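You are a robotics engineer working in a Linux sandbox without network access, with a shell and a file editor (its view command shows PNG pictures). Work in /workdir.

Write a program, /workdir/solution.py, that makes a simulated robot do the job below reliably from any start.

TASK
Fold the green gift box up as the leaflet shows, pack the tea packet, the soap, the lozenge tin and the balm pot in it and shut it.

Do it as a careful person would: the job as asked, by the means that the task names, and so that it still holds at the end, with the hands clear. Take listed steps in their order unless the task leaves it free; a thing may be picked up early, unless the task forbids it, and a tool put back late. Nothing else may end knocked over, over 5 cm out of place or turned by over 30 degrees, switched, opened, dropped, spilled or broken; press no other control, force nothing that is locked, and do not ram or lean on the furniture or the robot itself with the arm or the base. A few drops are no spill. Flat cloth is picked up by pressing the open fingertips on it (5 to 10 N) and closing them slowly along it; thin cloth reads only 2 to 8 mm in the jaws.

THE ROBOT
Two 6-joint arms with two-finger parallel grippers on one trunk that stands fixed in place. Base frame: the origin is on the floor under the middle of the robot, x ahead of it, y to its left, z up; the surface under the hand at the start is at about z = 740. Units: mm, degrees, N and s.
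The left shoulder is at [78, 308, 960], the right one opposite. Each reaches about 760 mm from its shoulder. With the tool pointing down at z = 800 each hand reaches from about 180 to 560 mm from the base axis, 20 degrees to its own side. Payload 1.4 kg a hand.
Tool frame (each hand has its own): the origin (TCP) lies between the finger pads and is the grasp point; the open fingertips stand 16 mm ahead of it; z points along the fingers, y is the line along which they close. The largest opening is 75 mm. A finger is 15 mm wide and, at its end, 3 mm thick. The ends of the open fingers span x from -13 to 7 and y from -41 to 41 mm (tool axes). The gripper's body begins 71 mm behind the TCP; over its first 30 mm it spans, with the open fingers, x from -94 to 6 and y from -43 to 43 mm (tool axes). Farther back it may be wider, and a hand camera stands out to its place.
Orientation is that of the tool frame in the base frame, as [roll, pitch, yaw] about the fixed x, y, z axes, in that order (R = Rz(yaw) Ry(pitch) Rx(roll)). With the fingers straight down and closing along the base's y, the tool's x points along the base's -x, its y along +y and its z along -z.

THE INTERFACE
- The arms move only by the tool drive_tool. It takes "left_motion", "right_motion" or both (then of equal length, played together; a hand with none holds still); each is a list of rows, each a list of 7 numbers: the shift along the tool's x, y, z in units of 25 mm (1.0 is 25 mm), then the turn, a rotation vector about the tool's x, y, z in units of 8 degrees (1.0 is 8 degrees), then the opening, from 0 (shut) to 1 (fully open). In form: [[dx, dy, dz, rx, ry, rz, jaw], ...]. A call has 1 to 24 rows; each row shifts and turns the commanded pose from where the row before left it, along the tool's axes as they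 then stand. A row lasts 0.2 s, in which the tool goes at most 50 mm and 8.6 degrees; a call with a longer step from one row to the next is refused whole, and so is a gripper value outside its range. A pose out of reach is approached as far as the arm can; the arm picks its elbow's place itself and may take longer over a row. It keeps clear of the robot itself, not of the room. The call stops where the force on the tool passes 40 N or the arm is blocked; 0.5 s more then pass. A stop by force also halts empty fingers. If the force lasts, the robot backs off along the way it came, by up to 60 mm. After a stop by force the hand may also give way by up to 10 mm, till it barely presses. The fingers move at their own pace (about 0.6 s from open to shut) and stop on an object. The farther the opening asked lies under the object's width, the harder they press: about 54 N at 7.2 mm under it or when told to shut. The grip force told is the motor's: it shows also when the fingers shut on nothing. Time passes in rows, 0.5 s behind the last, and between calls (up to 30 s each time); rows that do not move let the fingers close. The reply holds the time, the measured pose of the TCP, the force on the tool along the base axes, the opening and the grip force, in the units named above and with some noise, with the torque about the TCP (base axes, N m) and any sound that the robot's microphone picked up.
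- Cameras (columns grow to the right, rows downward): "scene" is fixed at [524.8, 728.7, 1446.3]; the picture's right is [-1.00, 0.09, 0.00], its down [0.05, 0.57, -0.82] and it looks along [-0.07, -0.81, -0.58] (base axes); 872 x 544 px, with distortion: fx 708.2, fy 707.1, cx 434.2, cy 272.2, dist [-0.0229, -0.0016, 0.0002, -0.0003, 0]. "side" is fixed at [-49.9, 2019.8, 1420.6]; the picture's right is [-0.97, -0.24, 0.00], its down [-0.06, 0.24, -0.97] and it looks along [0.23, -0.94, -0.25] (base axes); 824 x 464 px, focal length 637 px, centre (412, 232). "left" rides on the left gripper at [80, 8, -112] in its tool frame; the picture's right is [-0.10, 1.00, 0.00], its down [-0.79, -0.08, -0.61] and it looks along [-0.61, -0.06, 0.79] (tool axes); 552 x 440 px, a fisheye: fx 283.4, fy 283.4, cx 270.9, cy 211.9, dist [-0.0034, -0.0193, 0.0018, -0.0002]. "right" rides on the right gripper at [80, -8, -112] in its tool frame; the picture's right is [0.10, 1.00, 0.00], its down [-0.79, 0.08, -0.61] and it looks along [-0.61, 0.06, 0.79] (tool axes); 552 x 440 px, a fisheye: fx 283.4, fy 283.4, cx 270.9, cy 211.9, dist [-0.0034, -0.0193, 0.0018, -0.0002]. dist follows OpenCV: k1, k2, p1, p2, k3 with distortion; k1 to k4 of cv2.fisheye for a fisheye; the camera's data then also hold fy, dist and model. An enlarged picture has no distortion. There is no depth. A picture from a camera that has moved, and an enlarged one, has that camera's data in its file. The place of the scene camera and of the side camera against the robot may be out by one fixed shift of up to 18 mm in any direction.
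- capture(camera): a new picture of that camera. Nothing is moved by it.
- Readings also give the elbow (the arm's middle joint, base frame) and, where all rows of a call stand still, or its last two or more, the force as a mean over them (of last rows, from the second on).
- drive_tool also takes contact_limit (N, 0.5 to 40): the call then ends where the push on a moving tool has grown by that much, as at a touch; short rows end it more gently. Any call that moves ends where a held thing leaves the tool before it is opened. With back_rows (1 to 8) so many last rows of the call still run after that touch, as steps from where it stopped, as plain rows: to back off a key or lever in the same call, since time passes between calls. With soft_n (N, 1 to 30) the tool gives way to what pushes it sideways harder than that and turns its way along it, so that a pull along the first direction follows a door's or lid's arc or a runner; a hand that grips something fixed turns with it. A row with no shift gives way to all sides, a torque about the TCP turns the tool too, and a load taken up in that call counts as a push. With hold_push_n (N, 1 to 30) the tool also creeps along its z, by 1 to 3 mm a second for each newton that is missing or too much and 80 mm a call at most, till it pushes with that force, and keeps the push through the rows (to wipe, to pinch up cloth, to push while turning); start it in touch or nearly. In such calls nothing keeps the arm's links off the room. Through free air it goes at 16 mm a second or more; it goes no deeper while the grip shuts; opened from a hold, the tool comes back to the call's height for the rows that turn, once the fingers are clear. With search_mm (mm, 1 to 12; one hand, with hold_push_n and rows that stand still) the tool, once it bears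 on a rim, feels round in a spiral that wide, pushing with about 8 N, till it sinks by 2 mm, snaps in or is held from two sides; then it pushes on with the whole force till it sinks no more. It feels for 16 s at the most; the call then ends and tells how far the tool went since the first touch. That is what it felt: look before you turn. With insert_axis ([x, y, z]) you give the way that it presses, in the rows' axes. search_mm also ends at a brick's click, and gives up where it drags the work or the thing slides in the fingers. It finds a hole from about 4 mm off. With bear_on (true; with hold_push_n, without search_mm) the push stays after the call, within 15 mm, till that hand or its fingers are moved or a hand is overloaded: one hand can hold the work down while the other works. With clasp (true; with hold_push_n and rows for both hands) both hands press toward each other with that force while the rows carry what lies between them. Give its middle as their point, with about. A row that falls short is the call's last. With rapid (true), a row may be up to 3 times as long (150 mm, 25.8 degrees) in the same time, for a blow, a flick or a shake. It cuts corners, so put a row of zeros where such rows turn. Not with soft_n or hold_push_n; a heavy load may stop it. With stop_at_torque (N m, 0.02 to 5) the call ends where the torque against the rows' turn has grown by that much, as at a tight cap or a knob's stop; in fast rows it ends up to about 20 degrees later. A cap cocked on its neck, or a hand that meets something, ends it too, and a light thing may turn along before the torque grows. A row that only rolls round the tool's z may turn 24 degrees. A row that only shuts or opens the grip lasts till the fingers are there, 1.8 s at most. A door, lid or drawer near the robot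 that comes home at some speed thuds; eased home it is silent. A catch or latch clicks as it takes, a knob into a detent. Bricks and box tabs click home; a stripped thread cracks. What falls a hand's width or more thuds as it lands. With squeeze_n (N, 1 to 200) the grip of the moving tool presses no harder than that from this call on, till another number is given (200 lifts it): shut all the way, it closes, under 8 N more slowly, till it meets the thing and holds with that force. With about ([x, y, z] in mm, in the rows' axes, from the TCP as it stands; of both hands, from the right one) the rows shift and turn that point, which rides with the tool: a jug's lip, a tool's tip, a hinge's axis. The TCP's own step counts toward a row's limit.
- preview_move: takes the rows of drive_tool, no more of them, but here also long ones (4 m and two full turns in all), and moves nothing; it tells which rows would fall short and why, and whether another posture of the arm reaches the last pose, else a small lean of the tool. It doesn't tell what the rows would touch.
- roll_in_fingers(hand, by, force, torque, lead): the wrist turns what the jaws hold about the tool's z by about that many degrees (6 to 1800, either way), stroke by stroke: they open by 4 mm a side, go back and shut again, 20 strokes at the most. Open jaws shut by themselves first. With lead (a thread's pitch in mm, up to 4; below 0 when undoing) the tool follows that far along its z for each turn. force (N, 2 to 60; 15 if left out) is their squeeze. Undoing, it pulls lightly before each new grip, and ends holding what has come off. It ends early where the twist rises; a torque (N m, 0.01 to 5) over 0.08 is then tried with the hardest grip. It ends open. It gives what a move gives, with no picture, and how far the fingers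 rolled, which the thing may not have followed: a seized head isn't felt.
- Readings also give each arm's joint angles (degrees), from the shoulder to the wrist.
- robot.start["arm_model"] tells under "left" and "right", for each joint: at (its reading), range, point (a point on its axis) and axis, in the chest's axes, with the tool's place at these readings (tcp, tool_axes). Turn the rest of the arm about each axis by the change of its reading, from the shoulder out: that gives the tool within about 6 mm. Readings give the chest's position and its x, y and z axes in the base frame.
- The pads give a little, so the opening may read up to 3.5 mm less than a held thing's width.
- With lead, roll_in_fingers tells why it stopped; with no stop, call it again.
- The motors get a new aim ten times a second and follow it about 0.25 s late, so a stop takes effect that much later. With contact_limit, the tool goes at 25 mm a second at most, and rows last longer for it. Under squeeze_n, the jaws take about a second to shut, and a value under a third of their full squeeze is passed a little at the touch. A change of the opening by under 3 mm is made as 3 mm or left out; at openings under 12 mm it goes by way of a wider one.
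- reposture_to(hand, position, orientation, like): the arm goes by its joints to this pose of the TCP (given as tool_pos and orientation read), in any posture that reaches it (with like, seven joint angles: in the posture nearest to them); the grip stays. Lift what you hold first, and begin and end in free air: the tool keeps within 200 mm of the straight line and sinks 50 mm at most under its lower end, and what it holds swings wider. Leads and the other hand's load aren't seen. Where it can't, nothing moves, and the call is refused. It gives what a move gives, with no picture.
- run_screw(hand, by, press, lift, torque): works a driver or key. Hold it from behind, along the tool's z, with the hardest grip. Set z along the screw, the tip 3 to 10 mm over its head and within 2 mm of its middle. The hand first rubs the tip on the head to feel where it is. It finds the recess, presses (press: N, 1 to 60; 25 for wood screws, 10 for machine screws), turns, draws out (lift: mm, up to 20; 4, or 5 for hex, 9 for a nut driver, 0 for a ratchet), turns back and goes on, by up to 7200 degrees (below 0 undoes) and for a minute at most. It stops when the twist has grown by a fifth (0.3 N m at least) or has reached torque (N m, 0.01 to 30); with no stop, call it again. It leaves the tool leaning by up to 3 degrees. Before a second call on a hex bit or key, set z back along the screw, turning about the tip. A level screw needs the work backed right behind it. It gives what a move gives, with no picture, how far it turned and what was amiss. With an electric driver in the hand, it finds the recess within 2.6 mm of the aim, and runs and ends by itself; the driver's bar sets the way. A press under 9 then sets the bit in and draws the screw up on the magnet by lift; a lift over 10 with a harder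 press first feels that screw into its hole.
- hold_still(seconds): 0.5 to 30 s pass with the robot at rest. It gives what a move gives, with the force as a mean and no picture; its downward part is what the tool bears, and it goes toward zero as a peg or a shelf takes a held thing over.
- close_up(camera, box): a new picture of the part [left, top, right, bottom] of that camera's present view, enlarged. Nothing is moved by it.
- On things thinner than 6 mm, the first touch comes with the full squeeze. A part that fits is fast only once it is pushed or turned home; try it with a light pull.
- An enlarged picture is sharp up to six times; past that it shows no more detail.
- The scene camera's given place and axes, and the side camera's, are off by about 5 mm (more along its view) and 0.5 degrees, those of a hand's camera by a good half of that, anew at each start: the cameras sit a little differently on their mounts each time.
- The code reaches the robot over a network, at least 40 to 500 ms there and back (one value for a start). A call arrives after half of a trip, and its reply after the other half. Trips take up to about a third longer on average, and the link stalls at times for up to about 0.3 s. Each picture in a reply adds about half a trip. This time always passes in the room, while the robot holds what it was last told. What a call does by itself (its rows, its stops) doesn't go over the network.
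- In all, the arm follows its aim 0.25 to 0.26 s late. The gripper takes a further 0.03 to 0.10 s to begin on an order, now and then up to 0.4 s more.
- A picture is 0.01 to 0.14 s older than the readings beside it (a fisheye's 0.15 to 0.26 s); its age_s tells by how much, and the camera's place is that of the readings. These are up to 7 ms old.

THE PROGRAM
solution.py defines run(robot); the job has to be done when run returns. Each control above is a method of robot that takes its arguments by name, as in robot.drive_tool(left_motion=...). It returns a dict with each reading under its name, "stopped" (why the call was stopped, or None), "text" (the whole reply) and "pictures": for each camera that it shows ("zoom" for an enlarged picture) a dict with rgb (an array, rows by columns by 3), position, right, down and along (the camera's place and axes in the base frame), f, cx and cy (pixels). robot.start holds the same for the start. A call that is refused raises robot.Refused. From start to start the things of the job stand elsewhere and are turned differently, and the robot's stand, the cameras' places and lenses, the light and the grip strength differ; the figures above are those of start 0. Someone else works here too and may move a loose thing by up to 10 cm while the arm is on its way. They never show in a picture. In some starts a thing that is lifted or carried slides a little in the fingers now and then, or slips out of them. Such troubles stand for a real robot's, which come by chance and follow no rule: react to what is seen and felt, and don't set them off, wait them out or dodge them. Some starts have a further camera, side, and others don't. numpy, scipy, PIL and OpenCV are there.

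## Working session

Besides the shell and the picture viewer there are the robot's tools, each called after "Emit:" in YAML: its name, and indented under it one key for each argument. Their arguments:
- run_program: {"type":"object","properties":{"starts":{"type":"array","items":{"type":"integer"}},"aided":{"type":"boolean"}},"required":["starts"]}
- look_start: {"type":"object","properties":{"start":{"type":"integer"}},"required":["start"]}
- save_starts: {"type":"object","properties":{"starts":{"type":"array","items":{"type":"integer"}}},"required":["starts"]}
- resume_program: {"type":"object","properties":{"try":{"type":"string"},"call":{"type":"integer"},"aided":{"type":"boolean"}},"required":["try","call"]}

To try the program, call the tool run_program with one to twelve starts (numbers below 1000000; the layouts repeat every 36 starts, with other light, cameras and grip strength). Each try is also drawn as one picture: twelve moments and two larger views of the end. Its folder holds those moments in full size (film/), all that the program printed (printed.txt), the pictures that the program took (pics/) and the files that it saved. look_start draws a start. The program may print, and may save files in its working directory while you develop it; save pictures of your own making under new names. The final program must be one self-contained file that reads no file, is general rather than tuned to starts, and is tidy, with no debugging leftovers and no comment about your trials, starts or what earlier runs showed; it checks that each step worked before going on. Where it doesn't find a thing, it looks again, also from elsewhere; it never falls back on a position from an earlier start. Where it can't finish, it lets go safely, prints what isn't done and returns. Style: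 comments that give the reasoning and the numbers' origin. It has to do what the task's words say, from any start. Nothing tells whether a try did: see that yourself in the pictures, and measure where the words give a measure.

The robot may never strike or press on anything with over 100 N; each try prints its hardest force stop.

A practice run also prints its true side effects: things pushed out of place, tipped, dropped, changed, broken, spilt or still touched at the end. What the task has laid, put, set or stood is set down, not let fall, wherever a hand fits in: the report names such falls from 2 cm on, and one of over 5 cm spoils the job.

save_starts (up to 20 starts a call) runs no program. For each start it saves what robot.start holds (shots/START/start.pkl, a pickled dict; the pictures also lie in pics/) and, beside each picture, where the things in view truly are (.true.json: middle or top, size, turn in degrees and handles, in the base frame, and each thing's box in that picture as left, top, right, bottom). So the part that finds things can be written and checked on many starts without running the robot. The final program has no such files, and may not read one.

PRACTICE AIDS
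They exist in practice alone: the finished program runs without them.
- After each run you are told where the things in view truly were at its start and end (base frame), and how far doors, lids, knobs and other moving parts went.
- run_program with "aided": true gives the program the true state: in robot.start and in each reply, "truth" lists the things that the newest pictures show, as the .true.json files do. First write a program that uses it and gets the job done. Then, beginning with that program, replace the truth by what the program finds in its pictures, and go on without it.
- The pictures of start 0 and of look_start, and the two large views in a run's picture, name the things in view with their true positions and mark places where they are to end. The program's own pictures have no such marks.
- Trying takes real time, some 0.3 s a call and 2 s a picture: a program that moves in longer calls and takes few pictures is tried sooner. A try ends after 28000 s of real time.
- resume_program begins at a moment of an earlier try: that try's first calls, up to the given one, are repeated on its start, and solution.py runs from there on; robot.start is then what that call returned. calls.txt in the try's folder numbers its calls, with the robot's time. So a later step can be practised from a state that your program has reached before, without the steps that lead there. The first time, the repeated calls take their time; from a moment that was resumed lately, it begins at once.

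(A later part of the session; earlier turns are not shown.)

Emit:
run_program:
  starts: [216,217,218,219,220,227,228,229,230,231,232,233]

```text
start 216: the program ran to its end; ended at 1071 s after 718 calls; force stops 0; side effects: none; picture: runs/089_start216/film.png
truly, at the start (base frame, mm): green gift box middle [407.0, -266.0, 741.0], turned -169.0 degrees; tea packet middle [459.0, 7.0, 758.0], turned -89.0 degrees; green gift box inside top [408.0, -267.0, 742.0], turned -169.0 degrees; soap middle [462.0, 103.0, 758.0], turned -89.0 degrees; lozenge tin middle [546.0, 100.0, 757.0], turned -89.0 degrees; balm pot middle [543.0, 4.0, 757.0], turned -91.0 degrees; green gift box right front ear middle [280.0, -186.0, 741.0], turned to -0.0 degrees (shut 90.0, open 0.0); green gift box wall top middle [384.0, -141.0, 741.0], turned to -0.0 degrees (shut 90.0, open 0.0); green gift box front wall middle [389.0, -168.0, 741.0], turned to -0.0 degrees (shut 90.0, open 0.0); green gift box inner wall middle [379.0, -115.0, 741.0], turned to -0.0 degrees (shut 90.0, open 0.0); green gift box right side middle [299.0, -286.0, 741.0], turned to -0.0 degrees (shut 90.0, open 0.0); green gift box left front ear middle [497.0, -145.0, 741.0], turned to -0.0 degrees (shut 90.0, open 0.0); green gift box right back ear middle [317.0, -384.0, 741.0], turned to 0.0 degrees (shut 90.0, open 0.0); green gift box left side middle [516.0, -246.0, 741.0], turned to 0.0 degrees (shut 90.0, open 0.0); green gift box back wall middle [426.0, -364.0, 741.0], turned to -0.0 degrees (shut 90.0, open 0.0); goods board middle [503.0, 53.0, 744.0], turned -91.0 degrees
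truly, at the end (base frame, mm): green gift box middle [398.0, -164.0, 741.0], turned 180.0 degrees; tea packet middle [369.0, -195.0, 752.0], turned -180.0 degrees; green gift box inside top [398.0, -166.0, 742.0], turned 180.0 degrees; soap middle [438.0, -140.0, 752.0], turned -180.0 degrees; lozenge tin middle [359.0, -137.0, 751.0], turned -180.0 degrees; balm pot middle [435.0, -198.0, 752.0], turned -123.0 degrees; green gift box right back ear middle [338.0, -237.0, 766.0], turned to 90.2 degrees (shut 90.0, open 0.0); green gift box back wall middle [398.0, -240.0, 766.0], turned to 88.1 degrees (shut 90.0, open 0.0); green gift box left back ear middle [458.0, -237.0, 766.0], turned to 90.3 degrees (shut 90.0, open 0.0); green gift box right lid wing middle [318.0, -168.0, 768.0], turned to 95.0 degrees (shut 90.0, open 0.0); green gift box lid middle [398.0, -170.0, 787.0], turned to 94.5 degrees (shut 90.0, open 0.0); green gift box right side middle [312.0, -164.0, 766.0], turned to 89.6 degrees (shut 90.0, open 0.0); green gift box left lid wing middle [478.0, -168.0, 768.0], turned to 96.1 degrees (shut 90.0, open 0.0); green gift box left side middle [485.0, -164.0, 766.0], turned to 89.6 degrees (shut 90.0, open 0.0); green gift box wall top middle [398.0, -91.0, 790.0], turned to 83.6 degrees (shut 90.0, open 0.0); green gift box right front ear middle [341.0, -91.0, 766.0], turned to 89.6 degrees (shut 90.0, open 0.0)
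truly, parts that move: green gift box right front ear turns from 90 (shut) to 0 (open) degrees: -0 at the start, -12.7 to 158.9 on the way, 89.6 at the end; green gift box wall top turns from 90 (shut) to 0 (open) degrees: -0 at the start, -0.1 to 96 on the way, 83.6 at the end; green gift box front wall turns from 90 (shut) to 0 (open) degrees: -0 at the start, -0.1 to 98 on the way, 89.5 at the end; green gift box inner wall turns from 90 (shut) to 0 (open) degrees: -0 at the start, -0 to 108.3 on the way, 95.5 at the end; green gift box right side turns from 90 (shut) to 0 (open) degrees: -0 at the start, -0 to 142 on the way, 89.6 at the end; green gift box left front ear turns from 90 (shut) to 0 (open) degrees: -0 at the start, -9.5 to 159.8 on the way, 89.6 at the end; green gift box right back ear turns from 90 (shut) to 0 (open) degrees: 0 at the start, -12.6 to 159.1 on the way, 90.2 at the end; green gift box left side turns from 90 (shut) to 0 (open) degrees: 0 at the start, 0 to 140.4 on the way, 89.6 at the end
Trying again: the lozenge tin is not between the fingers
The box is folded, packed and shut.

start 217: the program ran to its end; ended at 1206 s after 753 calls; force stops 0; side effects: none; picture: runs/089_start217/film.png
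truly, at the start (base frame, mm): green gift box middle [490.0, -212.0, 741.0], turned -163.0 degrees; tea packet middle [388.0, 76.0, 758.0], turned -92.0 degrees; green gift box inside top [490.0, -213.0, 742.0], turned -163.0 degrees; soap middle [395.0, 172.0, 758.0], turned -92.0 degrees; lozenge tin middle [478.0, 166.0, 757.0], turned -92.0 degrees; balm pot middle [472.0, 71.0, 757.0], turned -94.0 degrees; green gift box right front ear middle [354.0, -147.0, 741.0], turned to -0.0 degrees (shut 90.0, open 0.0); green gift box right side middle [384.0, -245.0, 741.0], turned to 0.0 degrees (shut 90.0, open 0.0); green gift box front wall middle [460.0, -116.0, 741.0], turned to -0.0 degrees (shut 90.0, open 0.0); green gift box wall top middle [452.0, -90.0, 741.0], turned to -0.0 degrees (shut 90.0, open 0.0); green gift box inner wall middle [444.0, -65.0, 741.0], turned to -0.0 degrees (shut 90.0, open 0.0); green gift box right back ear middle [414.0, -339.0, 741.0], turned to 0.0 degrees (shut 90.0, open 0.0); green gift box back wall middle [520.0, -307.0, 741.0], turned to -0.0 degrees (shut 90.0, open 0.0); green gift box left front ear middle [564.0, -81.0, 741.0], turned to -0.0 degrees (shut 90.0, open 0.0); green gift box left side middle [595.0, -179.0, 741.0], turned to 0.0 degrees (shut 90.0, open 0.0); goods board middle [433.0, 121.0, 744.0], turned -94.0 degrees
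truly, at the end (base frame, mm): green gift box middle [427.0, -150.0, 741.0], turned -171.0 degrees; tea packet middle [400.0, -186.0, 752.0], turned -171.0 degrees; green gift box inside top [427.0, -151.0, 742.0], turned -171.0 degrees; soap middle [457.0, -123.0, 752.0], turned -171.0 degrees; lozenge tin middle [385.0, -130.0, 751.0], turned 9.0 degrees; balm pot middle [466.0, -179.0, 752.0], turned -125.0 degrees; green gift box right back ear middle [379.0, -231.0, 765.0], turned to 90.0 degrees (shut 90.0, open 0.0); green gift box back wall middle [439.0, -225.0, 766.0], turned to 87.6 degrees (shut 90.0, open 0.0); green gift box right lid wing middle [348.0, -166.0, 768.0], turned to 96.1 degrees (shut 90.0, open 0.0); green gift box right side middle [342.0, -163.0, 766.0], turned to 90.1 degrees (shut 90.0, open 0.0); green gift box lid middle [428.0, -156.0, 787.0], turned to 94.5 degrees (shut 90.0, open 0.0); green gift box left back ear middle [497.0, -212.0, 765.0], turned to 89.9 degrees (shut 90.0, open 0.0); goods board middle [433.0, 121.0, 744.0], turned -94.0 degrees; green gift box right front ear middle [359.0, -87.0, 765.0], turned to 89.6 degrees (shut 90.0, open 0.0); green gift box left lid wing middle [507.0, -141.0, 768.0], turned to 96.2 degrees (shut 90.0, open 0.0); green gift box wall top middle [415.0, -78.0, 790.0], turned to 83.3 degrees (shut 90.0, open 0.0)
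truly, parts that move: green gift box right front ear turns from 90 (shut) to 0 (open) degrees: -0 at the start, -13.2 to 161.3 on the way, 89.6 at the end; green gift box right side turns from 90 (shut) to 0 (open) degrees: 0 at the start, 0 to 142.9 on the way, 90.1 at the end; green gift box front wall turns from 90 (shut) to 0 (open) degrees: -0 at the start, -0.1 to 100.1 on the way, 89.5 at the end; green gift box wall top turns from 90 (shut) to 0 (open) degrees: -0 at the start, -0 to 99.7 on the way, 83.3 at the end; green gift box inner wall turns from 90 (shut) to 0 (open) degrees: -0 at the start, -0.1 to 107.4 on the way, 95.8 at the end; green gift box right back ear turns from 90 (shut) to 0 (open) degrees: 0 at the start, -13.1 to 160.5 on the way, 90 at the end; green gift box back wall turns from 90 (shut) to 0 (open) degrees: -0 at the start, -0.5 to 90.5 on the way, 87.6 at the end; green gift box left front ear turns from 90 (shut) to 0 (open) degrees: -0 at the start, -16.9 to 157.8 on the way, 89.6 at the end
Trying again: a hand fell short of its way
Trying again: the box is not as it was seen before
The box is folded, packed and shut.

start 218: the program ran to its end; ended at 1020 s after 652 calls; force stops 0; side effects: none; picture: runs/089_start218/film.png
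truly, at the start (base frame, mm): green gift box middle [470.0, -248.0, 741.0], turned 151.0 degrees; tea packet middle [397.0, 56.0, 758.0], turned -82.0 degrees; green gift box inside top [469.0, -250.0, 742.0], turned 151.0 degrees; soap middle [387.0, 151.0, 758.0], turned -82.0 degrees; lozenge tin middle [471.0, 160.0, 757.0], turned -82.0 degrees; balm pot middle [481.0, 64.0, 757.0], turned -84.0 degrees; goods board middle [434.0, 108.0, 744.0], turned -84.0 degrees; green gift box right side middle [373.0, -195.0, 741.0], turned to 0.0 degrees (shut 90.0, open 0.0); green gift box right front ear middle [423.0, -106.0, 741.0], turned to -0.0 degrees (shut 90.0, open 0.0); green gift box right back ear middle [326.0, -282.0, 741.0], turned to 0.0 degrees (shut 90.0, open 0.0); green gift box front wall middle [518.0, -161.0, 741.0], turned to -0.0 degrees (shut 90.0, open 0.0); green gift box back wall middle [422.0, -336.0, 741.0], turned to -0.0 degrees (shut 90.0, open 0.0); green gift box wall top middle [531.0, -137.0, 741.0], turned to -0.0 degrees (shut 90.0, open 0.0); green gift box right lid wing middle [286.0, -374.0, 741.0], turned to 0.0 degrees (shut 90.0, open 0.0); green gift box inner wall middle [544.0, -113.0, 741.0], turned to -0.0 degrees (shut 90.0, open 0.0); yellow t-shirt middle [617.0, 220.0, 774.0], its own corners (two of the hem, then the upper outer ends) [[556.0, 212.0, 742.0], [613.0, 223.0, 741.0], [659.0, 131.0, 741.0], [566.0, 286.0, 741.0]], the middle of its top edge [701.0, 214.0, 742.0], 19% lying open
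truly, at the end (base frame, mm): green gift box middle [420.0, -122.0, 741.0], turned -174.0 degrees; tea packet middle [393.0, -157.0, 752.0], turned -175.0 degrees; green gift box inside top [420.0, -124.0, 742.0], turned -174.0 degrees; soap middle [454.0, -95.0, 752.0], turned -175.0 degrees; lozenge tin middle [381.0, -100.0, 751.0], turned 6.0 degrees; balm pot middle [460.0, -151.0, 752.0], turned -111.0 degrees; green gift box right back ear middle [367.0, -200.0, 765.0], turned to 89.8 degrees (shut 90.0, open 0.0); green gift box back wall middle [427.0, -198.0, 766.0], turned to 87.7 degrees (shut 90.0, open 0.0); green gift box right lid wing middle [340.0, -134.0, 768.0], turned to 96.3 degrees (shut 90.0, open 0.0); green gift box left back ear middle [486.0, -188.0, 766.0], turned to 90.4 degrees (shut 90.0, open 0.0); green gift box right side middle [334.0, -131.0, 766.0], turned to 90.1 degrees (shut 90.0, open 0.0); green gift box lid middle [420.0, -128.0, 787.0], turned to 94.7 degrees (shut 90.0, open 0.0); goods board middle [434.0, 108.0, 744.0], turned -84.0 degrees; yellow t-shirt middle [617.0, 220.0, 774.0], its own corners (two of the hem, then the upper outer ends) [[556.0, 212.0, 742.0], [613.0, 223.0, 741.0], [659.0, 131.0, 741.0], [566.0, 286.0, 741.0]], the middle of its top edge [701.0, 214.0, 742.0], 19% lying open; green gift box left lid wing middle [500.0, -118.0, 768.0], turned to 95.8 degrees (shut 90.0, open 0.0); green gift box left side middle [506.0, -113.0, 766.0], turned to 89.6 degrees (shut 90.0, open 0.0)
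truly, parts that move: green gift box right side turns from 90 (shut) to 0 (open) degrees: 0 at the start, 0 to 150.2 on the way, 90.1 at the end; green gift box right front ear turns from 90 (shut) to 0 (open) degrees: -0 at the start, -27.8 to 159.7 on the way, 89.6 at the end; green gift box right back ear turns from 90 (shut) to 0 (open) degrees: 0 at the start, -27.8 to 158.6 on the way, 89.8 at the end; green gift box front wall turns from 90 (shut) to 0 (open) degrees: -0 at the start, -0.1 to 90.6 on the way, 89.5 at the end; green gift box back wall turns from 90 (shut) to 0 (open) degrees: -0 at the start, -0.6 to 90.6 on the way, 87.7 at the end; green gift box wall top turns from 90 (shut) to 0 (open) degrees: -0 at the start, -0 to 95.1 on the way, 82.8 at the end; green gift box right lid wing turns from 90 (shut) to 0 (open) degrees: 0 at the start, 0 to 172 on the way, 96.3 at the end; green gift box inner wall turns from 90 (shut) to 0 (open) degrees: -0 at the start, -0.1 to 109.5 on the way, 96.3 at the end
The box is folded, packed and shut.

start 219: the program ran to its end; ended at 1152 s after 669 calls; force stops 0; side effects: none; picture: runs/089_start219/film.png
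truly, at the start (base frame, mm): green gift box middle [521.0, -255.0, 741.0], turned 159.0 degrees; tea packet middle [426.0, 81.0, 758.0], turned -106.0 degrees; green gift box inside top [520.0, -256.0, 742.0], turned 159.0 degrees; soap middle [456.0, 172.0, 758.0], turned -106.0 degrees; lozenge tin middle [536.0, 146.0, 757.0], turned -106.0 degrees; balm pot middle [506.0, 55.0, 757.0], turned -108.0 degrees; green gift box right side middle [417.0, -215.0, 741.0], turned to 0.0 degrees (shut 90.0, open 0.0); green gift box right front ear middle [454.0, -120.0, 741.0], turned to -0.0 degrees (shut 90.0, open 0.0); green gift box right back ear middle [382.0, -307.0, 741.0], turned to 0.0 degrees (shut 90.0, open 0.0); green gift box front wall middle [557.0, -161.0, 741.0], turned to -0.0 degrees (shut 90.0, open 0.0); green gift box right lid wing middle [355.0, -403.0, 741.0], turned to 0.0 degrees (shut 90.0, open 0.0); green gift box wall top middle [567.0, -136.0, 741.0], turned to -0.0 degrees (shut 90.0, open 0.0); green gift box back wall middle [484.0, -348.0, 741.0], turned to -0.0 degrees (shut 90.0, open 0.0); green gift box inner wall middle [576.0, -111.0, 741.0], turned to -0.0 degrees (shut 90.0, open 0.0); goods board middle [481.0, 113.0, 744.0], turned -108.0 degrees; green gift box lid middle [450.0, -437.0, 741.0], turned to 0.0 degrees (shut 90.0, open 0.0)
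truly, at the end (base frame, mm): green gift box middle [403.0, -100.0, 741.0], turned -177.0 degrees; tea packet middle [378.0, -133.0, 752.0], turned -177.0 degrees; green gift box inside top [403.0, -102.0, 742.0], turned -177.0 degrees; soap middle [434.0, -74.0, 752.0], turned -177.0 degrees; lozenge tin middle [366.0, -75.0, 751.0], turned 3.0 degrees; balm pot middle [445.0, -133.0, 752.0], turned -139.0 degrees; green gift box right back ear middle [347.0, -176.0, 766.0], turned to 89.8 degrees (shut 90.0, open 0.0); green gift box back wall middle [407.0, -177.0, 766.0], turned to 87.9 degrees (shut 90.0, open 0.0); goods board middle [481.0, 113.0, 744.0], turned -108.0 degrees; green gift box left back ear middle [466.0, -169.0, 765.0], turned to 89.6 degrees (shut 90.0, open 0.0); green gift box right lid wing middle [323.0, -108.0, 768.0], turned to 97.4 degrees (shut 90.0, open 0.0); green gift box right side middle [317.0, -105.0, 766.0], turned to 89.6 degrees (shut 90.0, open 0.0); green gift box lid middle [403.0, -106.0, 787.0], turned to 94.7 degrees (shut 90.0, open 0.0); green gift box wall top middle [399.0, -27.0, 790.0], turned to 84.7 degrees (shut 90.0, open 0.0); green gift box left lid wing middle [483.0, -99.0, 768.0], turned to 95.8 degrees (shut 90.0, open 0.0); green gift box right front ear middle [341.0, -31.0, 766.0], turned to 89.6 degrees (shut 90.0, open 0.0)
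truly, parts that move: green gift box right side turns from 90 (shut) to 0 (open) degrees: 0 at the start, 0 to 142.7 on the way, 89.6 at the end; green gift box right front ear turns from 90 (shut) to 0 (open) degrees: -0 at the start, -14.2 to 160.3 on the way, 89.6 at the end; green gift box right back ear turns from 90 (shut) to 0 (open) degrees: 0 at the start, -14.2 to 159.3 on the way, 89.8 at the end; green gift box front wall turns from 90 (shut) to 0 (open) degrees: -0 at the start, -0.1 to 93 on the way, 89.4 at the end; green gift box right lid wing turns from 90 (shut) to 0 (open) degrees: 0 at the start, 0 to 172 on the way, 97.4 at the end; green gift box wall top turns from 90 (shut) to 0 (open) degrees: -0 at the start, -0 to 106 on the way, 84.7 at the end; green gift box back wall turns from 90 (shut) to 0 (open) degrees: -0 at the start, -0.7 to 90.5 on the way, 87.9 at the end; green gift box inner wall turns from 90 (shut) to 0 (open) degrees: -0 at the start, -0 to 108.6 on the way, 94.6 at the end
The box is folded, packed and shut.

start 220: the program ran to its end; ended at 1175 s after 791 calls; force stops 0; side effects: none; picture: runs/089_start220/film.png
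truly, at the start (base frame, mm): green gift box middle [470.0, -253.0, 741.0], turned 168.0 degrees; tea packet middle [423.0, 41.0, 758.0], turned -90.0 degrees; green gift box inside top [469.0, -254.0, 742.0], turned 168.0 degrees; soap middle [426.0, 137.0, 758.0], turned -90.0 degrees; lozenge tin middle [509.0, 135.0, 757.0], turned -90.0 degrees; balm pot middle [507.0, 39.0, 757.0], turned -92.0 degrees; green gift box right front ear middle [382.0, -130.0, 741.0], turned to -0.0 degrees (shut 90.0, open 0.0); green gift box right side middle [361.0, -230.0, 741.0], turned to 0.0 degrees (shut 90.0, open 0.0); green gift box front wall middle [490.0, -155.0, 741.0], turned to -0.0 degrees (shut 90.0, open 0.0); green gift box wall top middle [495.0, -128.0, 741.0], turned to -0.0 degrees (shut 90.0, open 0.0); green gift box right back ear middle [341.0, -327.0, 741.0], turned to 0.0 degrees (shut 90.0, open 0.0); green gift box inner wall middle [501.0, -102.0, 741.0], turned to -0.0 degrees (shut 90.0, open 0.0); green gift box back wall middle [449.0, -350.0, 741.0], turned to -0.0 degrees (shut 90.0, open 0.0); green gift box left front ear middle [598.0, -175.0, 741.0], turned to -0.0 degrees (shut 90.0, open 0.0); green gift box left side middle [578.0, -275.0, 741.0], turned to 0.0 degrees (shut 90.0, open 0.0); green gift box right lid wing middle [330.0, -427.0, 741.0], turned to 0.0 degrees (shut 90.0, open 0.0)
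truly, at the end (base frame, mm): green gift box middle [432.0, -157.0, 741.0], turned -176.0 degrees; tea packet middle [411.0, -189.0, 752.0], turned -176.0 degrees; green gift box inside top [433.0, -159.0, 742.0], turned -176.0 degrees; soap middle [471.0, -132.0, 752.0], turned -176.0 degrees; lozenge tin middle [396.0, -136.0, 751.0], turned 4.0 degrees; balm pot middle [475.0, -186.0, 752.0], turned -127.0 degrees; green gift box right back ear middle [378.0, -234.0, 765.0], turned to 90.0 degrees (shut 90.0, open 0.0); green gift box back wall middle [438.0, -234.0, 766.0], turned to 87.7 degrees (shut 90.0, open 0.0); green gift box right lid wing middle [353.0, -167.0, 768.0], turned to 96.8 degrees (shut 90.0, open 0.0); green gift box right side middle [346.0, -163.0, 766.0], turned to 89.6 degrees (shut 90.0, open 0.0); green gift box left back ear middle [496.0, -226.0, 765.0], turned to 90.4 degrees (shut 90.0, open 0.0); green gift box lid middle [433.0, -164.0, 787.0], turned to 94.9 degrees (shut 90.0, open 0.0); goods board middle [466.0, 88.0, 744.0], turned -92.0 degrees; green gift box left lid wing middle [513.0, -156.0, 768.0], turned to 95.7 degrees (shut 90.0, open 0.0); green gift box right front ear middle [370.0, -89.0, 766.0], turned to 89.6 degrees (shut 90.0, open 0.0); green gift box left side middle [518.0, -151.0, 766.0], turned to 91.2 degrees (shut 90.0, open 0.0)
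truly, parts that move: green gift box right front ear turns from 90 (shut) to 0 (open) degrees: -0 at the start, -14.1 to 159.6 on the way, 89.6 at the end; green gift box right side turns from 90 (shut) to 0 (open) degrees: 0 at the start, 0 to 142.7 on the way, 89.6 at the end; green gift box front wall turns from 90 (shut) to 0 (open) degrees: -0 at the start, -0.1 to 101.5 on the way, 89.5 at the end; green gift box wall top turns from 90 (shut) to 0 (open) degrees: -0 at the start, -0 to 101.9 on the way, 86 at the end; green gift box right back ear turns from 90 (shut) to 0 (open) degrees: 0 at the start, -14.1 to 159.9 on the way, 90 at the end; green gift box inner wall turns from 90 (shut) to 0 (open) degrees: -0 at the start, -0.1 to 108.2 on the way, 94.5 at the end; green gift box back wall turns from 90 (shut) to 0 (open) degrees: -0 at the start, -0.2 to 90.6 on the way, 87.7 at the end; green gift box left front ear turns from 90 (shut) to 0 (open) degrees: -0 at the start, -11.2 to 158.8 on the way, 89.6 at the end
Trying again: a hand fell short of its way
Trying again: a hand fell short of its way
Trying again: a hand fell short of its way
Trying again: a hand fell short of its way
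Trying again: a hand fell short of its way
The box is folded, packed and shut.

start 227: the program ran to its end; ended at 959 s after 657 calls; force stops 0; side effects: none; picture: runs/089_start227/film.png
truly, at the start (base frame, mm): green gift box middle [470.0, -257.0, 741.0], turned 141.0 degrees; tea packet middle [402.0, 0.0, 758.0], turned -92.0 degrees; green gift box inside top [469.0, -258.0, 742.0], turned 141.0 degrees; soap middle [409.0, 95.0, 758.0], turned -92.0 degrees; lozenge tin middle [492.0, 89.0, 757.0], turned -92.0 degrees; balm pot middle [485.0, -7.0, 757.0], turned -94.0 degrees; green gift box right back ear middle [322.0, -264.0, 741.0], turned to 0.0 degrees (shut 90.0, open 0.0); green gift box back wall middle [407.0, -334.0, 741.0], turned to -0.0 degrees (shut 90.0, open 0.0); green gift box right side middle [385.0, -187.0, 741.0], turned to 0.0 degrees (shut 90.0, open 0.0); green gift box right lid wing middle [267.0, -347.0, 741.0], turned to 0.0 degrees (shut 90.0, open 0.0); green gift box lid middle [347.0, -408.0, 741.0], turned to 0.0 degrees (shut 90.0, open 0.0); green gift box left back ear middle [493.0, -404.0, 741.0], turned to 0.0 degrees (shut 90.0, open 0.0); green gift box right front ear middle [449.0, -108.0, 741.0], turned to -0.0 degrees (shut 90.0, open 0.0); green gift box lid flap middle [289.0, -479.0, 741.0], turned to 0.0 degrees (shut 90.0, open 0.0); green gift box left lid wing middle [423.0, -475.0, 741.0], turned to 0.0 degrees (shut 90.0, open 0.0); green gift box front wall middle [534.0, -179.0, 741.0], turned to -0.0 degrees (shut 90.0, open 0.0)
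truly, at the end (base frame, mm): green gift box middle [383.0, -161.0, 741.0], turned -178.0 degrees; tea packet middle [356.0, -193.0, 752.0], turned -178.0 degrees; green gift box inside top [383.0, -162.0, 742.0], turned -178.0 degrees; soap middle [416.0, -139.0, 752.0], turned -179.0 degrees; lozenge tin middle [346.0, -133.0, 751.0], turned 1.0 degrees; balm pot middle [422.0, -194.0, 752.0], turned -123.0 degrees; green gift box right back ear middle [326.0, -236.0, 765.0], turned to 89.6 degrees (shut 90.0, open 0.0); green gift box back wall middle [386.0, -237.0, 766.0], turned to 87.6 degrees (shut 90.0, open 0.0); green gift box left back ear middle [445.0, -231.0, 765.0], turned to 89.8 degrees (shut 90.0, open 0.0); green gift box right lid wing middle [303.0, -167.0, 768.0], turned to 95.8 degrees (shut 90.0, open 0.0); green gift box lid middle [383.0, -167.0, 787.0], turned to 94.9 degrees (shut 90.0, open 0.0); green gift box right side middle [297.0, -164.0, 766.0], turned to 89.9 degrees (shut 90.0, open 0.0); green gift box left lid wing middle [464.0, -162.0, 768.0], turned to 94.7 degrees (shut 90.0, open 0.0); green gift box left side middle [469.0, -158.0, 766.0], turned to 90.6 degrees (shut 90.0, open 0.0); green gift box wall top middle [380.0, -88.0, 790.0], turned to 84.7 degrees (shut 90.0, open 0.0); green gift box right front ear middle [323.0, -90.0, 765.0], turned to 89.6 degrees (shut 90.0, open 0.0)
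truly, parts that move: green gift box right back ear turns from 90 (shut) to 0 (open) degrees: 0 at the start, -27.9 to 160.4 on the way, 89.6 at the end; green gift box back wall turns from 90 (shut) to 0 (open) degrees: -0 at the start, -0.7 to 90.5 on the way, 87.6 at the end; green gift box right side turns from 90 (shut) to 0 (open) degrees: 0 at the start, 0 to 147.9 on the way, 89.9 at the end; green gift box right lid wing turns from 90 (shut) to 0 (open) degrees: 0 at the start, 0 to 172 on the way, 95.8 at the end; green gift box lid turns from 90 (shut) to 0 (open) degrees: 0 at the start, -0.8 to 94.9 on the way, 94.9 at the end; green gift box left back ear turns from 90 (shut) to 0 (open) degrees: 0 at the start, -27 to 159.4 on the way, 89.8 at the end; green gift box right front ear turns from 90 (shut) to 0 (open) degrees: -0 at the start, -27.9 to 159.8 on the way, 89.6 at the end; green gift box lid flap turns from 90 (shut) to 0 (open) degrees: 0 at the start, 0 to 114 on the way, 84.9 at the end
The box is folded, packed and shut.

start 228: the program ran to its end; ended at 1093 s after 702 calls; force stops 0; side effects: none; picture: runs/089_start228/film.png
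truly, at the start (base frame, mm): green gift box middle [487.0, -262.0, 741.0], turned 145.0 degrees; tea packet middle [429.0, 28.0, 758.0], turned -84.0 degrees; green gift box inside top [486.0, -263.0, 742.0], turned 145.0 degrees; soap middle [422.0, 124.0, 758.0], turned -84.0 degrees; lozenge tin middle [506.0, 130.0, 757.0], turned -84.0 degrees; balm pot middle [513.0, 34.0, 757.0], turned -86.0 degrees; green gift box right side middle [396.0, -199.0, 741.0], turned to 0.0 degrees (shut 90.0, open 0.0); green gift box right back ear middle [340.0, -281.0, 741.0], turned to 0.0 degrees (shut 90.0, open 0.0); green gift box back wall middle [430.0, -344.0, 741.0], turned to -0.0 degrees (shut 90.0, open 0.0); green gift box right front ear middle [454.0, -115.0, 741.0], turned to -0.0 degrees (shut 90.0, open 0.0); green gift box right lid wing middle [291.0, -368.0, 741.0], turned to 0.0 degrees (shut 90.0, open 0.0); green gift box front wall middle [544.0, -179.0, 741.0], turned to -0.0 degrees (shut 90.0, open 0.0); green gift box wall top middle [559.0, -157.0, 741.0], turned to -0.0 degrees (shut 90.0, open 0.0); green gift box lid middle [376.0, -422.0, 741.0], turned to 0.0 degrees (shut 90.0, open 0.0); green gift box inner wall middle [574.0, -135.0, 741.0], turned to -0.0 degrees (shut 90.0, open 0.0); green gift box left side middle [578.0, -324.0, 741.0], turned to 0.0 degrees (shut 90.0, open 0.0)
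truly, at the end (base frame, mm): green gift box middle [402.0, -147.0, 741.0], turned -176.0 degrees; tea packet middle [380.0, -181.0, 752.0], turned -177.0 degrees; green gift box inside top [403.0, -149.0, 742.0], turned -176.0 degrees; soap middle [440.0, -123.0, 752.0], turned -176.0 degrees; lozenge tin middle [361.0, -123.0, 751.0], turned 4.0 degrees; balm pot middle [445.0, -180.0, 752.0], turned -112.0 degrees; green gift box right back ear middle [348.0, -224.0, 765.0], turned to 89.7 degrees (shut 90.0, open 0.0); green gift box back wall middle [408.0, -224.0, 766.0], turned to 87.7 degrees (shut 90.0, open 0.0); green gift box left back ear middle [467.0, -215.0, 766.0], turned to 90.1 degrees (shut 90.0, open 0.0); green gift box right lid wing middle [323.0, -157.0, 768.0], turned to 96.7 degrees (shut 90.0, open 0.0); green gift box right side middle [316.0, -154.0, 766.0], turned to 90.1 degrees (shut 90.0, open 0.0); green gift box lid middle [403.0, -154.0, 787.0], turned to 94.6 degrees (shut 90.0, open 0.0); green gift box left lid wing middle [483.0, -145.0, 768.0], turned to 96.6 degrees (shut 90.0, open 0.0); goods board middle [467.0, 79.0, 744.0], turned -86.0 degrees; green gift box left side middle [489.0, -141.0, 766.0], turned to 89.6 degrees (shut 90.0, open 0.0); green gift box right front ear middle [340.0, -79.0, 765.0], turned to 89.6 degrees (shut 90.0, open 0.0)
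truly, parts that move: green gift box right side turns from 90 (shut) to 0 (open) degrees: 0 at the start, 0 to 140.5 on the way, 90.1 at the end; green gift box right back ear turns from 90 (shut) to 0 (open) degrees: 0 at the start, -9.1 to 159.8 on the way, 89.7 at the end; green gift box back wall turns from 90 (shut) to 0 (open) degrees: -0 at the start, -0.3 to 90.5 on the way, 87.7 at the end; green gift box right front ear turns from 90 (shut) to 0 (open) degrees: -0 at the start, -9.1 to 160.6 on the way, 89.6 at the end; green gift box right lid wing turns from 90 (shut) to 0 (open) degrees: 0 at the start, 0 to 172 on the way, 96.7 at the end; green gift box front wall turns from 90 (shut) to 0 (open) degrees: -0 at the start, -0.1 to 97.4 on the way, 89.4 at the end; green gift box wall top turns from 90 (shut) to 0 (open) degrees: -0 at the start, -0 to 104.8 on the way, 85.6 at the end; green gift box lid turns from 90 (shut) to 0 (open) degrees: 0 at the start, -0.7 to 94.6 on the way, 94.6 at the end
Trying again: a finger has landed on something beside the tea packet
Trying again: a finger has landed on something beside the tea packet
The box is folded, packed and shut.

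start 229: the program ran to its end; ended at 1137 s after 667 calls; force stops 1, the hardest at 40 N; side effects: none; picture: runs/089_start229/film.png
truly, at the start (base frame, mm): green gift box middle [381.0, -260.0, 741.0], turned -171.0 degrees; tea packet middle [403.0, -10.0, 758.0], turned -91.0 degrees; green gift box inside top [381.0, -261.0, 742.0], turned -171.0 degrees; soap middle [409.0, 86.0, 758.0], turned -91.0 degrees; lozenge tin middle [493.0, 81.0, 757.0], turned -91.0 degrees; balm pot middle [487.0, -15.0, 757.0], turned -93.0 degrees; green gift box front wall middle [365.0, -161.0, 741.0], turned to -0.0 degrees (shut 90.0, open 0.0); green gift box wall top middle [361.0, -134.0, 741.0], turned to -0.0 degrees (shut 90.0, open 0.0); green gift box inner wall middle [356.0, -108.0, 741.0], turned to -0.0 degrees (shut 90.0, open 0.0); green gift box right front ear middle [256.0, -177.0, 741.0], turned to -0.0 degrees (shut 90.0, open 0.0); green gift box right side middle [272.0, -277.0, 741.0], turned to -0.0 degrees (shut 90.0, open 0.0); green gift box left front ear middle [474.0, -141.0, 741.0], turned to -0.0 degrees (shut 90.0, open 0.0); green gift box left side middle [490.0, -242.0, 741.0], turned to 0.0 degrees (shut 90.0, open 0.0); green gift box back wall middle [397.0, -358.0, 741.0], turned to -0.0 degrees (shut 90.0, open 0.0); green gift box right back ear middle [288.0, -375.0, 741.0], turned to 0.0 degrees (shut 90.0, open 0.0); green gift box left back ear middle [506.0, -340.0, 741.0], turned to 0.0 degrees (shut 90.0, open 0.0)
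truly, at the end (base frame, mm): green gift box middle [376.0, -180.0, 741.0], turned -176.0 degrees; tea packet middle [350.0, -216.0, 752.0], turned -177.0 degrees; green gift box inside top [376.0, -182.0, 742.0], turned -176.0 degrees; soap middle [411.0, -155.0, 752.0], turned -176.0 degrees; lozenge tin middle [345.0, -159.0, 751.0], turned 3.0 degrees; balm pot middle [412.0, -214.0, 752.0], turned -118.0 degrees; green gift box right back ear middle [320.0, -255.0, 766.0], turned to 92.1 degrees (shut 90.0, open 0.0); green gift box back wall middle [381.0, -256.0, 766.0], turned to 87.7 degrees (shut 90.0, open 0.0); green gift box left back ear middle [440.0, -248.0, 766.0], turned to 92.1 degrees (shut 90.0, open 0.0); green gift box right lid wing middle [296.0, -188.0, 770.0], turned to 97.6 degrees (shut 90.0, open 0.0); green gift box lid middle [376.0, -186.0, 789.0], turned to 92.8 degrees (shut 90.0, open 0.0); green gift box right side middle [289.0, -186.0, 766.0], turned to 89.6 degrees (shut 90.0, open 0.0); green gift box left lid wing middle [455.0, -178.0, 770.0], turned to 98.1 degrees (shut 90.0, open 0.0); green gift box left side middle [462.0, -174.0, 766.0], turned to 89.6 degrees (shut 90.0, open 0.0); green gift box wall top middle [371.0, -107.0, 790.0], turned to 83.4 degrees (shut 90.0, open 0.0); green gift box right front ear middle [314.0, -111.0, 766.0], turned to 89.6 degrees (shut 90.0, open 0.0)
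truly, parts that move: green gift box front wall turns from 90 (shut) to 0 (open) degrees: -0 at the start, -0.5 to 90.5 on the way, 89.5 at the end; green gift box wall top turns from 90 (shut) to 0 (open) degrees: -0 at the start, -0 to 102.4 on the way, 83.4 at the end; green gift box inner wall turns from 90 (shut) to 0 (open) degrees: -0 at the start, -0 to 107.2 on the way, 95.7 at the end; green gift box right front ear turns from 90 (shut) to 0 (open) degrees: -0 at the start, -9.9 to 161.5 on the way, 89.6 at the end; green gift box right side turns from 90 (shut) to 0 (open) degrees: -0 at the start, -0 to 140.6 on the way, 89.6 at the end; green gift box left front ear turns from 90 (shut) to 0 (open) degrees: -0 at the start, -5.3 to 159.6 on the way, 89.6 at the end; green gift box left side turns from 90 (shut) to 0 (open) degrees: 0 at the start, 0 to 138.5 on the way, 89.6 at the end; green gift box back wall turns from 90 (shut) to 0 (open) degrees: -0 at the start, -0.2 to 90.6 on the way, 87.7 at the end
Trying again: stopped in row 1 (right hand): the force on the tool passed its limit at 40 N (the readings are from after the stop); the commanded pose is now the measured one
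The box is folded, packed and shut.

start 230: the program ran to its end; ended at 1111 s after 722 calls; force stops 0; side effects: none; picture: runs/089_start230/film.png
truly, at the start (base frame, mm): green gift box middle [493.0, -234.0, 741.0], turned 163.0 degrees; tea packet middle [427.0, 47.0, 758.0], turned -85.0 degrees; green gift box inside top [493.0, -235.0, 742.0], turned 163.0 degrees; soap middle [422.0, 143.0, 758.0], turned -85.0 degrees; lozenge tin middle [506.0, 147.0, 757.0], turned -85.0 degrees; balm pot middle [511.0, 51.0, 757.0], turned -87.0 degrees; green gift box right side middle [387.0, -201.0, 741.0], turned to 0.0 degrees (shut 90.0, open 0.0); green gift box right back ear middle [358.0, -296.0, 741.0], turned to 0.0 degrees (shut 90.0, open 0.0); green gift box right front ear middle [418.0, -104.0, 741.0], turned to -0.0 degrees (shut 90.0, open 0.0); green gift box right lid wing middle [338.0, -394.0, 741.0], turned to 0.0 degrees (shut 90.0, open 0.0); green gift box back wall middle [463.0, -330.0, 741.0], turned to -0.0 degrees (shut 90.0, open 0.0); green gift box front wall middle [523.0, -139.0, 741.0], turned to -0.0 degrees (shut 90.0, open 0.0); green gift box wall top middle [531.0, -113.0, 741.0], turned to -0.0 degrees (shut 90.0, open 0.0); green gift box lid middle [435.0, -421.0, 741.0], turned to -0.0 degrees (shut 90.0, open 0.0); green gift box inner wall middle [539.0, -87.0, 741.0], turned to -0.0 degrees (shut 90.0, open 0.0); green gift box left side middle [599.0, -267.0, 741.0], turned to -0.0 degrees (shut 90.0, open 0.0)
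truly, at the end (base frame, mm): green gift box middle [428.0, -126.0, 741.0], turned -165.0 degrees; tea packet middle [405.0, -166.0, 752.0], turned -165.0 degrees; green gift box inside top [428.0, -127.0, 742.0], turned -165.0 degrees; soap middle [456.0, -96.0, 752.0], turned -165.0 degrees; lozenge tin middle [387.0, -111.0, 751.0], turned 15.0 degrees; balm pot middle [470.0, -151.0, 752.0], turned -123.0 degrees; green gift box right back ear middle [389.0, -211.0, 766.0], turned to 90.4 degrees (shut 90.0, open 0.0); green gift box back wall middle [447.0, -200.0, 766.0], turned to 88.2 degrees (shut 90.0, open 0.0); green gift box right lid wing middle [351.0, -150.0, 768.0], turned to 95.9 degrees (shut 90.0, open 0.0); green gift box right side middle [344.0, -148.0, 766.0], turned to 89.6 degrees (shut 90.0, open 0.0); green gift box lid middle [429.0, -131.0, 787.0], turned to 94.4 degrees (shut 90.0, open 0.0); green gift box left back ear middle [504.0, -181.0, 766.0], turned to 90.3 degrees (shut 90.0, open 0.0); goods board middle [466.0, 97.0, 744.0], turned -87.0 degrees; green gift box right front ear middle [354.0, -70.0, 766.0], turned to 89.6 degrees (shut 90.0, open 0.0); green gift box left lid wing middle [506.0, -109.0, 768.0], turned to 96.1 degrees (shut 90.0, open 0.0); green gift box wall top middle [409.0, -55.0, 790.0], turned to 81.7 degrees (shut 90.0, open 0.0)
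truly, parts that move: green gift box right side turns from 90 (shut) to 0 (open) degrees: 0 at the start, 0 to 144 on the way, 89.6 at the end; green gift box right back ear turns from 90 (shut) to 0 (open) degrees: 0 at the start, -18.6 to 160.4 on the way, 90.4 at the end; green gift box right front ear turns from 90 (shut) to 0 (open) degrees: -0 at the start, -18.6 to 158.9 on the way, 89.6 at the end; green gift box right lid wing turns from 90 (shut) to 0 (open) degrees: 0 at the start, 0 to 172 on the way, 95.9 at the end; green gift box back wall turns from 90 (shut) to 0 (open) degrees: -0 at the start, -0.3 to 90.5 on the way, 88.2 at the end; green gift box front wall turns from 90 (shut) to 0 (open) degrees: -0 at the start, -0.1 to 96.8 on the way, 89.5 at the end; green gift box wall top turns from 90 (shut) to 0 (open) degrees: -0 at the start, -0 to 94.3 on the way, 81.7 at the end; green gift box lid turns from 90 (shut) to 0 (open) degrees: -0 at the start, -0.5 to 94.4 on the way, 94.4 at the end
Trying again: the balm pot is not between the fingers
The box is folded, packed and shut.

start 231: the program ran to its end; ended at 1317 s after 686 calls; force stops 0; side effects: none; picture: runs/089_start231/film.png
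truly, at the start (base frame, mm): green gift box middle [417.0, -201.0, 741.0], turned 164.0 degrees; tea packet middle [387.0, 77.0, 758.0], turned -92.0 degrees; green gift box inside top [417.0, -203.0, 742.0], turned 164.0 degrees; soap middle [394.0, 173.0, 758.0], turned -92.0 degrees; lozenge tin middle [478.0, 167.0, 757.0], turned -92.0 degrees; balm pot middle [471.0, 71.0, 757.0], turned -94.0 degrees; green gift box right side middle [311.0, -171.0, 741.0], turned to -0.0 degrees (shut 90.0, open 0.0); green gift box right front ear middle [339.0, -73.0, 741.0], turned to -0.0 degrees (shut 90.0, open 0.0); green gift box right back ear middle [283.0, -266.0, 741.0], turned to 0.0 degrees (shut 90.0, open 0.0); green gift box front wall middle [445.0, -105.0, 741.0], turned to -0.0 degrees (shut 90.0, open 0.0); green gift box wall top middle [452.0, -79.0, 741.0], turned to -0.0 degrees (shut 90.0, open 0.0); green gift box inner wall middle [460.0, -53.0, 741.0], turned to -0.0 degrees (shut 90.0, open 0.0); green gift box back wall middle [389.0, -297.0, 741.0], turned to -0.0 degrees (shut 90.0, open 0.0); green gift box right lid wing middle [265.0, -364.0, 741.0], turned to 0.0 degrees (shut 90.0, open 0.0); green gift box left side middle [523.0, -232.0, 741.0], turned to -0.0 degrees (shut 90.0, open 0.0); green gift box left front ear middle [551.0, -134.0, 741.0], turned to -0.0 degrees (shut 90.0, open 0.0)
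truly, at the end (base frame, mm): green gift box middle [419.0, -149.0, 741.0], turned -171.0 degrees; tea packet middle [395.0, -185.0, 752.0], turned -171.0 degrees; green gift box inside top [419.0, -151.0, 742.0], turned -171.0 degrees; soap middle [455.0, -120.0, 752.0], turned -171.0 degrees; lozenge tin middle [378.0, -128.0, 751.0], turned 9.0 degrees; balm pot middle [461.0, -178.0, 752.0], turned -128.0 degrees; green gift box right back ear middle [371.0, -230.0, 765.0], turned to 90.8 degrees (shut 90.0, open 0.0); green gift box back wall middle [430.0, -225.0, 766.0], turned to 87.6 degrees (shut 90.0, open 0.0); green gift box right lid wing middle [340.0, -165.0, 770.0], turned to 97.9 degrees (shut 90.0, open 0.0); green gift box right side middle [333.0, -163.0, 766.0], turned to 89.8 degrees (shut 90.0, open 0.0); goods board middle [433.0, 122.0, 744.0], turned -94.0 degrees; green gift box lid middle [419.0, -156.0, 788.0], turned to 93.5 degrees (shut 90.0, open 0.0); green gift box left back ear middle [489.0, -212.0, 766.0], turned to 90.5 degrees (shut 90.0, open 0.0); green gift box right front ear middle [351.0, -86.0, 765.0], turned to 89.6 degrees (shut 90.0, open 0.0); green gift box left lid wing middle [498.0, -140.0, 770.0], turned to 97.5 degrees (shut 90.0, open 0.0); green gift box wall top middle [407.0, -77.0, 790.0], turned to 82.5 degrees (shut 90.0, open 0.0)
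truly, parts that move: green gift box right side turns from 90 (shut) to 0 (open) degrees: -0 at the start, -0 to 141.5 on the way, 89.8 at the end; green gift box right front ear turns from 90 (shut) to 0 (open) degrees: -0 at the start, -11.7 to 159.7 on the way, 89.6 at the end; green gift box right back ear turns from 90 (shut) to 0 (open) degrees: 0 at the start, -11.6 to 159.3 on the way, 90.8 at the end; green gift box front wall turns from 90 (shut) to 0 (open) degrees: -0 at the start, -0.4 to 104.9 on the way, 89.5 at the end; green gift box wall top turns from 90 (shut) to 0 (open) degrees: -0 at the start, -0 to 97.7 on the way, 82.5 at the end; green gift box inner wall turns from 90 (shut) to 0 (open) degrees: -0 at the start, -0 to 108.5 on the way, 96.6 at the end; green gift box back wall turns from 90 (shut) to 0 (open) degrees: -0 at the start, -0.2 to 90.6 on the way, 87.6 at the end; green gift box right lid wing turns from 90 (shut) to 0 (open) degrees: 0 at the start, 0 to 172 on the way, 97.9 at the end
The box is folded, packed and shut.

start 232: the program ran to its end; ended at 1023 s after 638 calls; force stops 0; side effects: none; picture: runs/089_start232/film.png
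truly, at the start (base frame, mm): green gift box middle [469.0, -185.0, 741.0], turned -158.0 degrees; tea packet middle [438.0, 74.0, 758.0], turned -92.0 degrees; green gift box inside top [469.0, -186.0, 742.0], turned -158.0 degrees; soap middle [444.0, 170.0, 758.0], turned -92.0 degrees; lozenge tin middle [528.0, 165.0, 757.0], turned -92.0 degrees; balm pot middle [522.0, 69.0, 757.0], turned -94.0 degrees; green gift box right front ear middle [329.0, -131.0, 741.0], turned to -0.0 degrees (shut 90.0, open 0.0); green gift box right side middle [366.0, -226.0, 741.0], turned to 0.0 degrees (shut 90.0, open 0.0); green gift box wall top middle [422.0, -67.0, 741.0], turned to -0.0 degrees (shut 90.0, open 0.0); green gift box front wall middle [432.0, -92.0, 741.0], turned to -0.0 degrees (shut 90.0, open 0.0); green gift box inner wall middle [412.0, -42.0, 741.0], turned to -0.0 degrees (shut 90.0, open 0.0); green gift box right back ear middle [403.0, -318.0, 741.0], turned to 0.0 degrees (shut 90.0, open 0.0); green gift box left front ear middle [534.0, -49.0, 741.0], turned to -0.0 degrees (shut 90.0, open 0.0); green gift box back wall middle [506.0, -278.0, 741.0], turned to -0.0 degrees (shut 90.0, open 0.0); green gift box left side middle [572.0, -144.0, 741.0], turned to 0.0 degrees (shut 90.0, open 0.0); goods board middle [483.0, 119.0, 744.0], turned -94.0 degrees
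truly, at the end (base frame, mm): green gift box middle [389.0, -98.0, 741.0], turned -178.0 degrees; tea packet middle [366.0, -134.0, 752.0], turned -178.0 degrees; green gift box inside top [389.0, -100.0, 742.0], turned -178.0 degrees; soap middle [423.0, -73.0, 752.0], turned 2.0 degrees; lozenge tin middle [350.0, -74.0, 751.0], turned 2.0 degrees; balm pot middle [426.0, -134.0, 752.0], turned -135.0 degrees; green gift box right back ear middle [332.0, -174.0, 765.0], turned to 89.5 degrees (shut 90.0, open 0.0); green gift box back wall middle [392.0, -175.0, 766.0], turned to 87.6 degrees (shut 90.0, open 0.0); green gift box left back ear middle [451.0, -169.0, 765.0], turned to 89.6 degrees (shut 90.0, open 0.0); goods board middle [483.0, 120.0, 744.0], turned -94.0 degrees; green gift box right lid wing middle [309.0, -105.0, 769.0], turned to 96.2 degrees (shut 90.0, open 0.0); green gift box right side middle [303.0, -102.0, 766.0], turned to 89.9 degrees (shut 90.0, open 0.0); green gift box lid middle [389.0, -105.0, 788.0], turned to 93.9 degrees (shut 90.0, open 0.0); green gift box wall top middle [386.0, -26.0, 789.0], turned to 95.6 degrees (shut 90.0, open 0.0); green gift box left lid wing middle [469.0, -99.0, 769.0], turned to 95.8 degrees (shut 90.0, open 0.0); green gift box right front ear middle [329.0, -28.0, 765.0], turned to 89.6 degrees (shut 90.0, open 0.0)
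truly, parts that move: green gift box right front ear turns from 90 (shut) to 0 (open) degrees: -0 at the start, -17.3 to 161.3 on the way, 89.6 at the end; green gift box right side turns from 90 (shut) to 0 (open) degrees: 0 at the start, 0 to 143.8 on the way, 89.9 at the end; green gift box wall top turns from 90 (shut) to 0 (open) degrees: -0 at the start, -0 to 110.6 on the way, 95.6 at the end; green gift box front wall turns from 90 (shut) to 0 (open) degrees: -0 at the start, -0.1 to 90.6 on the way, 89.5 at the end; green gift box inner wall turns from 90 (shut) to 0 (open) degrees: -0 at the start, -0.1 to 98.7 on the way, 83.8 at the end; green gift box right back ear turns from 90 (shut) to 0 (open) degrees: 0 at the start, -17.2 to 159.6 on the way, 89.5 at the end; green gift box left front ear turns from 90 (shut) to 0 (open) degrees: -0 at the start, -27.8 to 163.5 on the way, 89.6 at the end; green gift box back wall turns from 90 (shut) to 0 (open) degrees: -0 at the start, -0.9 to 90.5 on the way, 87.6 at the end
The box is folded, packed and shut.

start 233: the program ran to its end; ended at 1155 s after 667 calls; force stops 0; side effects: none; picture: runs/089_start233/film.png
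truly, at the start (base frame, mm): green gift box middle [394.0, -249.0, 741.0], turned 165.0 degrees; tea packet middle [430.0, 21.0, 758.0], turned -86.0 degrees; green gift box inside top [394.0, -250.0, 742.0], turned 165.0 degrees; soap middle [427.0, 117.0, 758.0], turned -86.0 degrees; lozenge tin middle [511.0, 119.0, 757.0], turned -86.0 degrees; balm pot middle [514.0, 23.0, 757.0], turned -88.0 degrees; green gift box right side middle [288.0, -219.0, 741.0], turned to -0.0 degrees (shut 90.0, open 0.0); green gift box right front ear middle [315.0, -121.0, 741.0], turned to -0.0 degrees (shut 90.0, open 0.0); green gift box front wall middle [421.0, -152.0, 741.0], turned to -0.0 degrees (shut 90.0, open 0.0); green gift box right back ear middle [261.0, -315.0, 741.0], turned to 0.0 degrees (shut 90.0, open 0.0); green gift box wall top middle [428.0, -126.0, 741.0], turned to -0.0 degrees (shut 90.0, open 0.0); green gift box back wall middle [367.0, -345.0, 741.0], turned to -0.0 degrees (shut 90.0, open 0.0); green gift box inner wall middle [435.0, -101.0, 741.0], turned to -0.0 degrees (shut 90.0, open 0.0); green gift box left side middle [501.0, -278.0, 741.0], turned to 0.0 degrees (shut 90.0, open 0.0); green gift box left front ear middle [528.0, -180.0, 741.0], turned to -0.0 degrees (shut 90.0, open 0.0); green gift box left back ear middle [474.0, -374.0, 741.0], turned to 0.0 degrees (shut 90.0, open 0.0)
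truly, at the end (base frame, mm): green gift box middle [406.0, -154.0, 741.0], turned -171.0 degrees; tea packet middle [382.0, -190.0, 752.0], turned -172.0 degrees; green gift box inside top [406.0, -155.0, 742.0], turned -171.0 degrees; soap middle [443.0, -123.0, 752.0], turned -172.0 degrees; lozenge tin middle [367.0, -132.0, 751.0], turned 8.0 degrees; balm pot middle [451.0, -182.0, 752.0], turned -110.0 degrees; green gift box right back ear middle [358.0, -235.0, 765.0], turned to 89.9 degrees (shut 90.0, open 0.0); green gift box back wall middle [417.0, -229.0, 766.0], turned to 87.6 degrees (shut 90.0, open 0.0); green gift box right lid wing middle [328.0, -169.0, 770.0], turned to 97.8 degrees (shut 90.0, open 0.0); green gift box right side middle [321.0, -167.0, 766.0], turned to 90.0 degrees (shut 90.0, open 0.0); green gift box lid middle [407.0, -160.0, 789.0], turned to 93.2 degrees (shut 90.0, open 0.0); green gift box left back ear middle [476.0, -216.0, 765.0], turned to 89.9 degrees (shut 90.0, open 0.0); green gift box right front ear middle [338.0, -90.0, 765.0], turned to 89.6 degrees (shut 90.0, open 0.0); green gift box left lid wing middle [485.0, -145.0, 770.0], turned to 97.0 degrees (shut 90.0, open 0.0); green gift box wall top middle [395.0, -81.0, 790.0], turned to 85.4 degrees (shut 90.0, open 0.0); green gift box left side middle [491.0, -141.0, 766.0], turned to 90.2 degrees (shut 90.0, open 0.0)
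truly, parts that move: green gift box right side turns from 90 (shut) to 0 (open) degrees: -0 at the start, -0 to 144.4 on the way, 90 at the end; green gift box right front ear turns from 90 (shut) to 0 (open) degrees: -0 at the start, -19.8 to 159.6 on the way, 89.6 at the end; green gift box front wall turns from 90 (shut) to 0 (open) degrees: -0 at the start, -0.1 to 90.7 on the way, 89.4 at the end; green gift box right back ear turns from 90 (shut) to 0 (open) degrees: 0 at the start, -19.7 to 160.4 on the way, 89.9 at the end; green gift box wall top turns from 90 (shut) to 0 (open) degrees: -0 at the start, -0 to 109.9 on the way, 85.4 at the end; green gift box back wall turns from 90 (shut) to 0 (open) degrees: -0 at the start, -0.3 to 90.5 on the way, 87.6 at the end; green gift box inner wall turns from 90 (shut) to 0 (open) degrees: -0 at the start, -0 to 107.4 on the way, 93.7 at the end; green gift box left side turns from 90 (shut) to 0 (open) degrees: 0 at the start, 0 to 146.9 on the way, 90.2 at the end
Trying again: the soap is not between the fingers
The box is folded, packed and shut.
```

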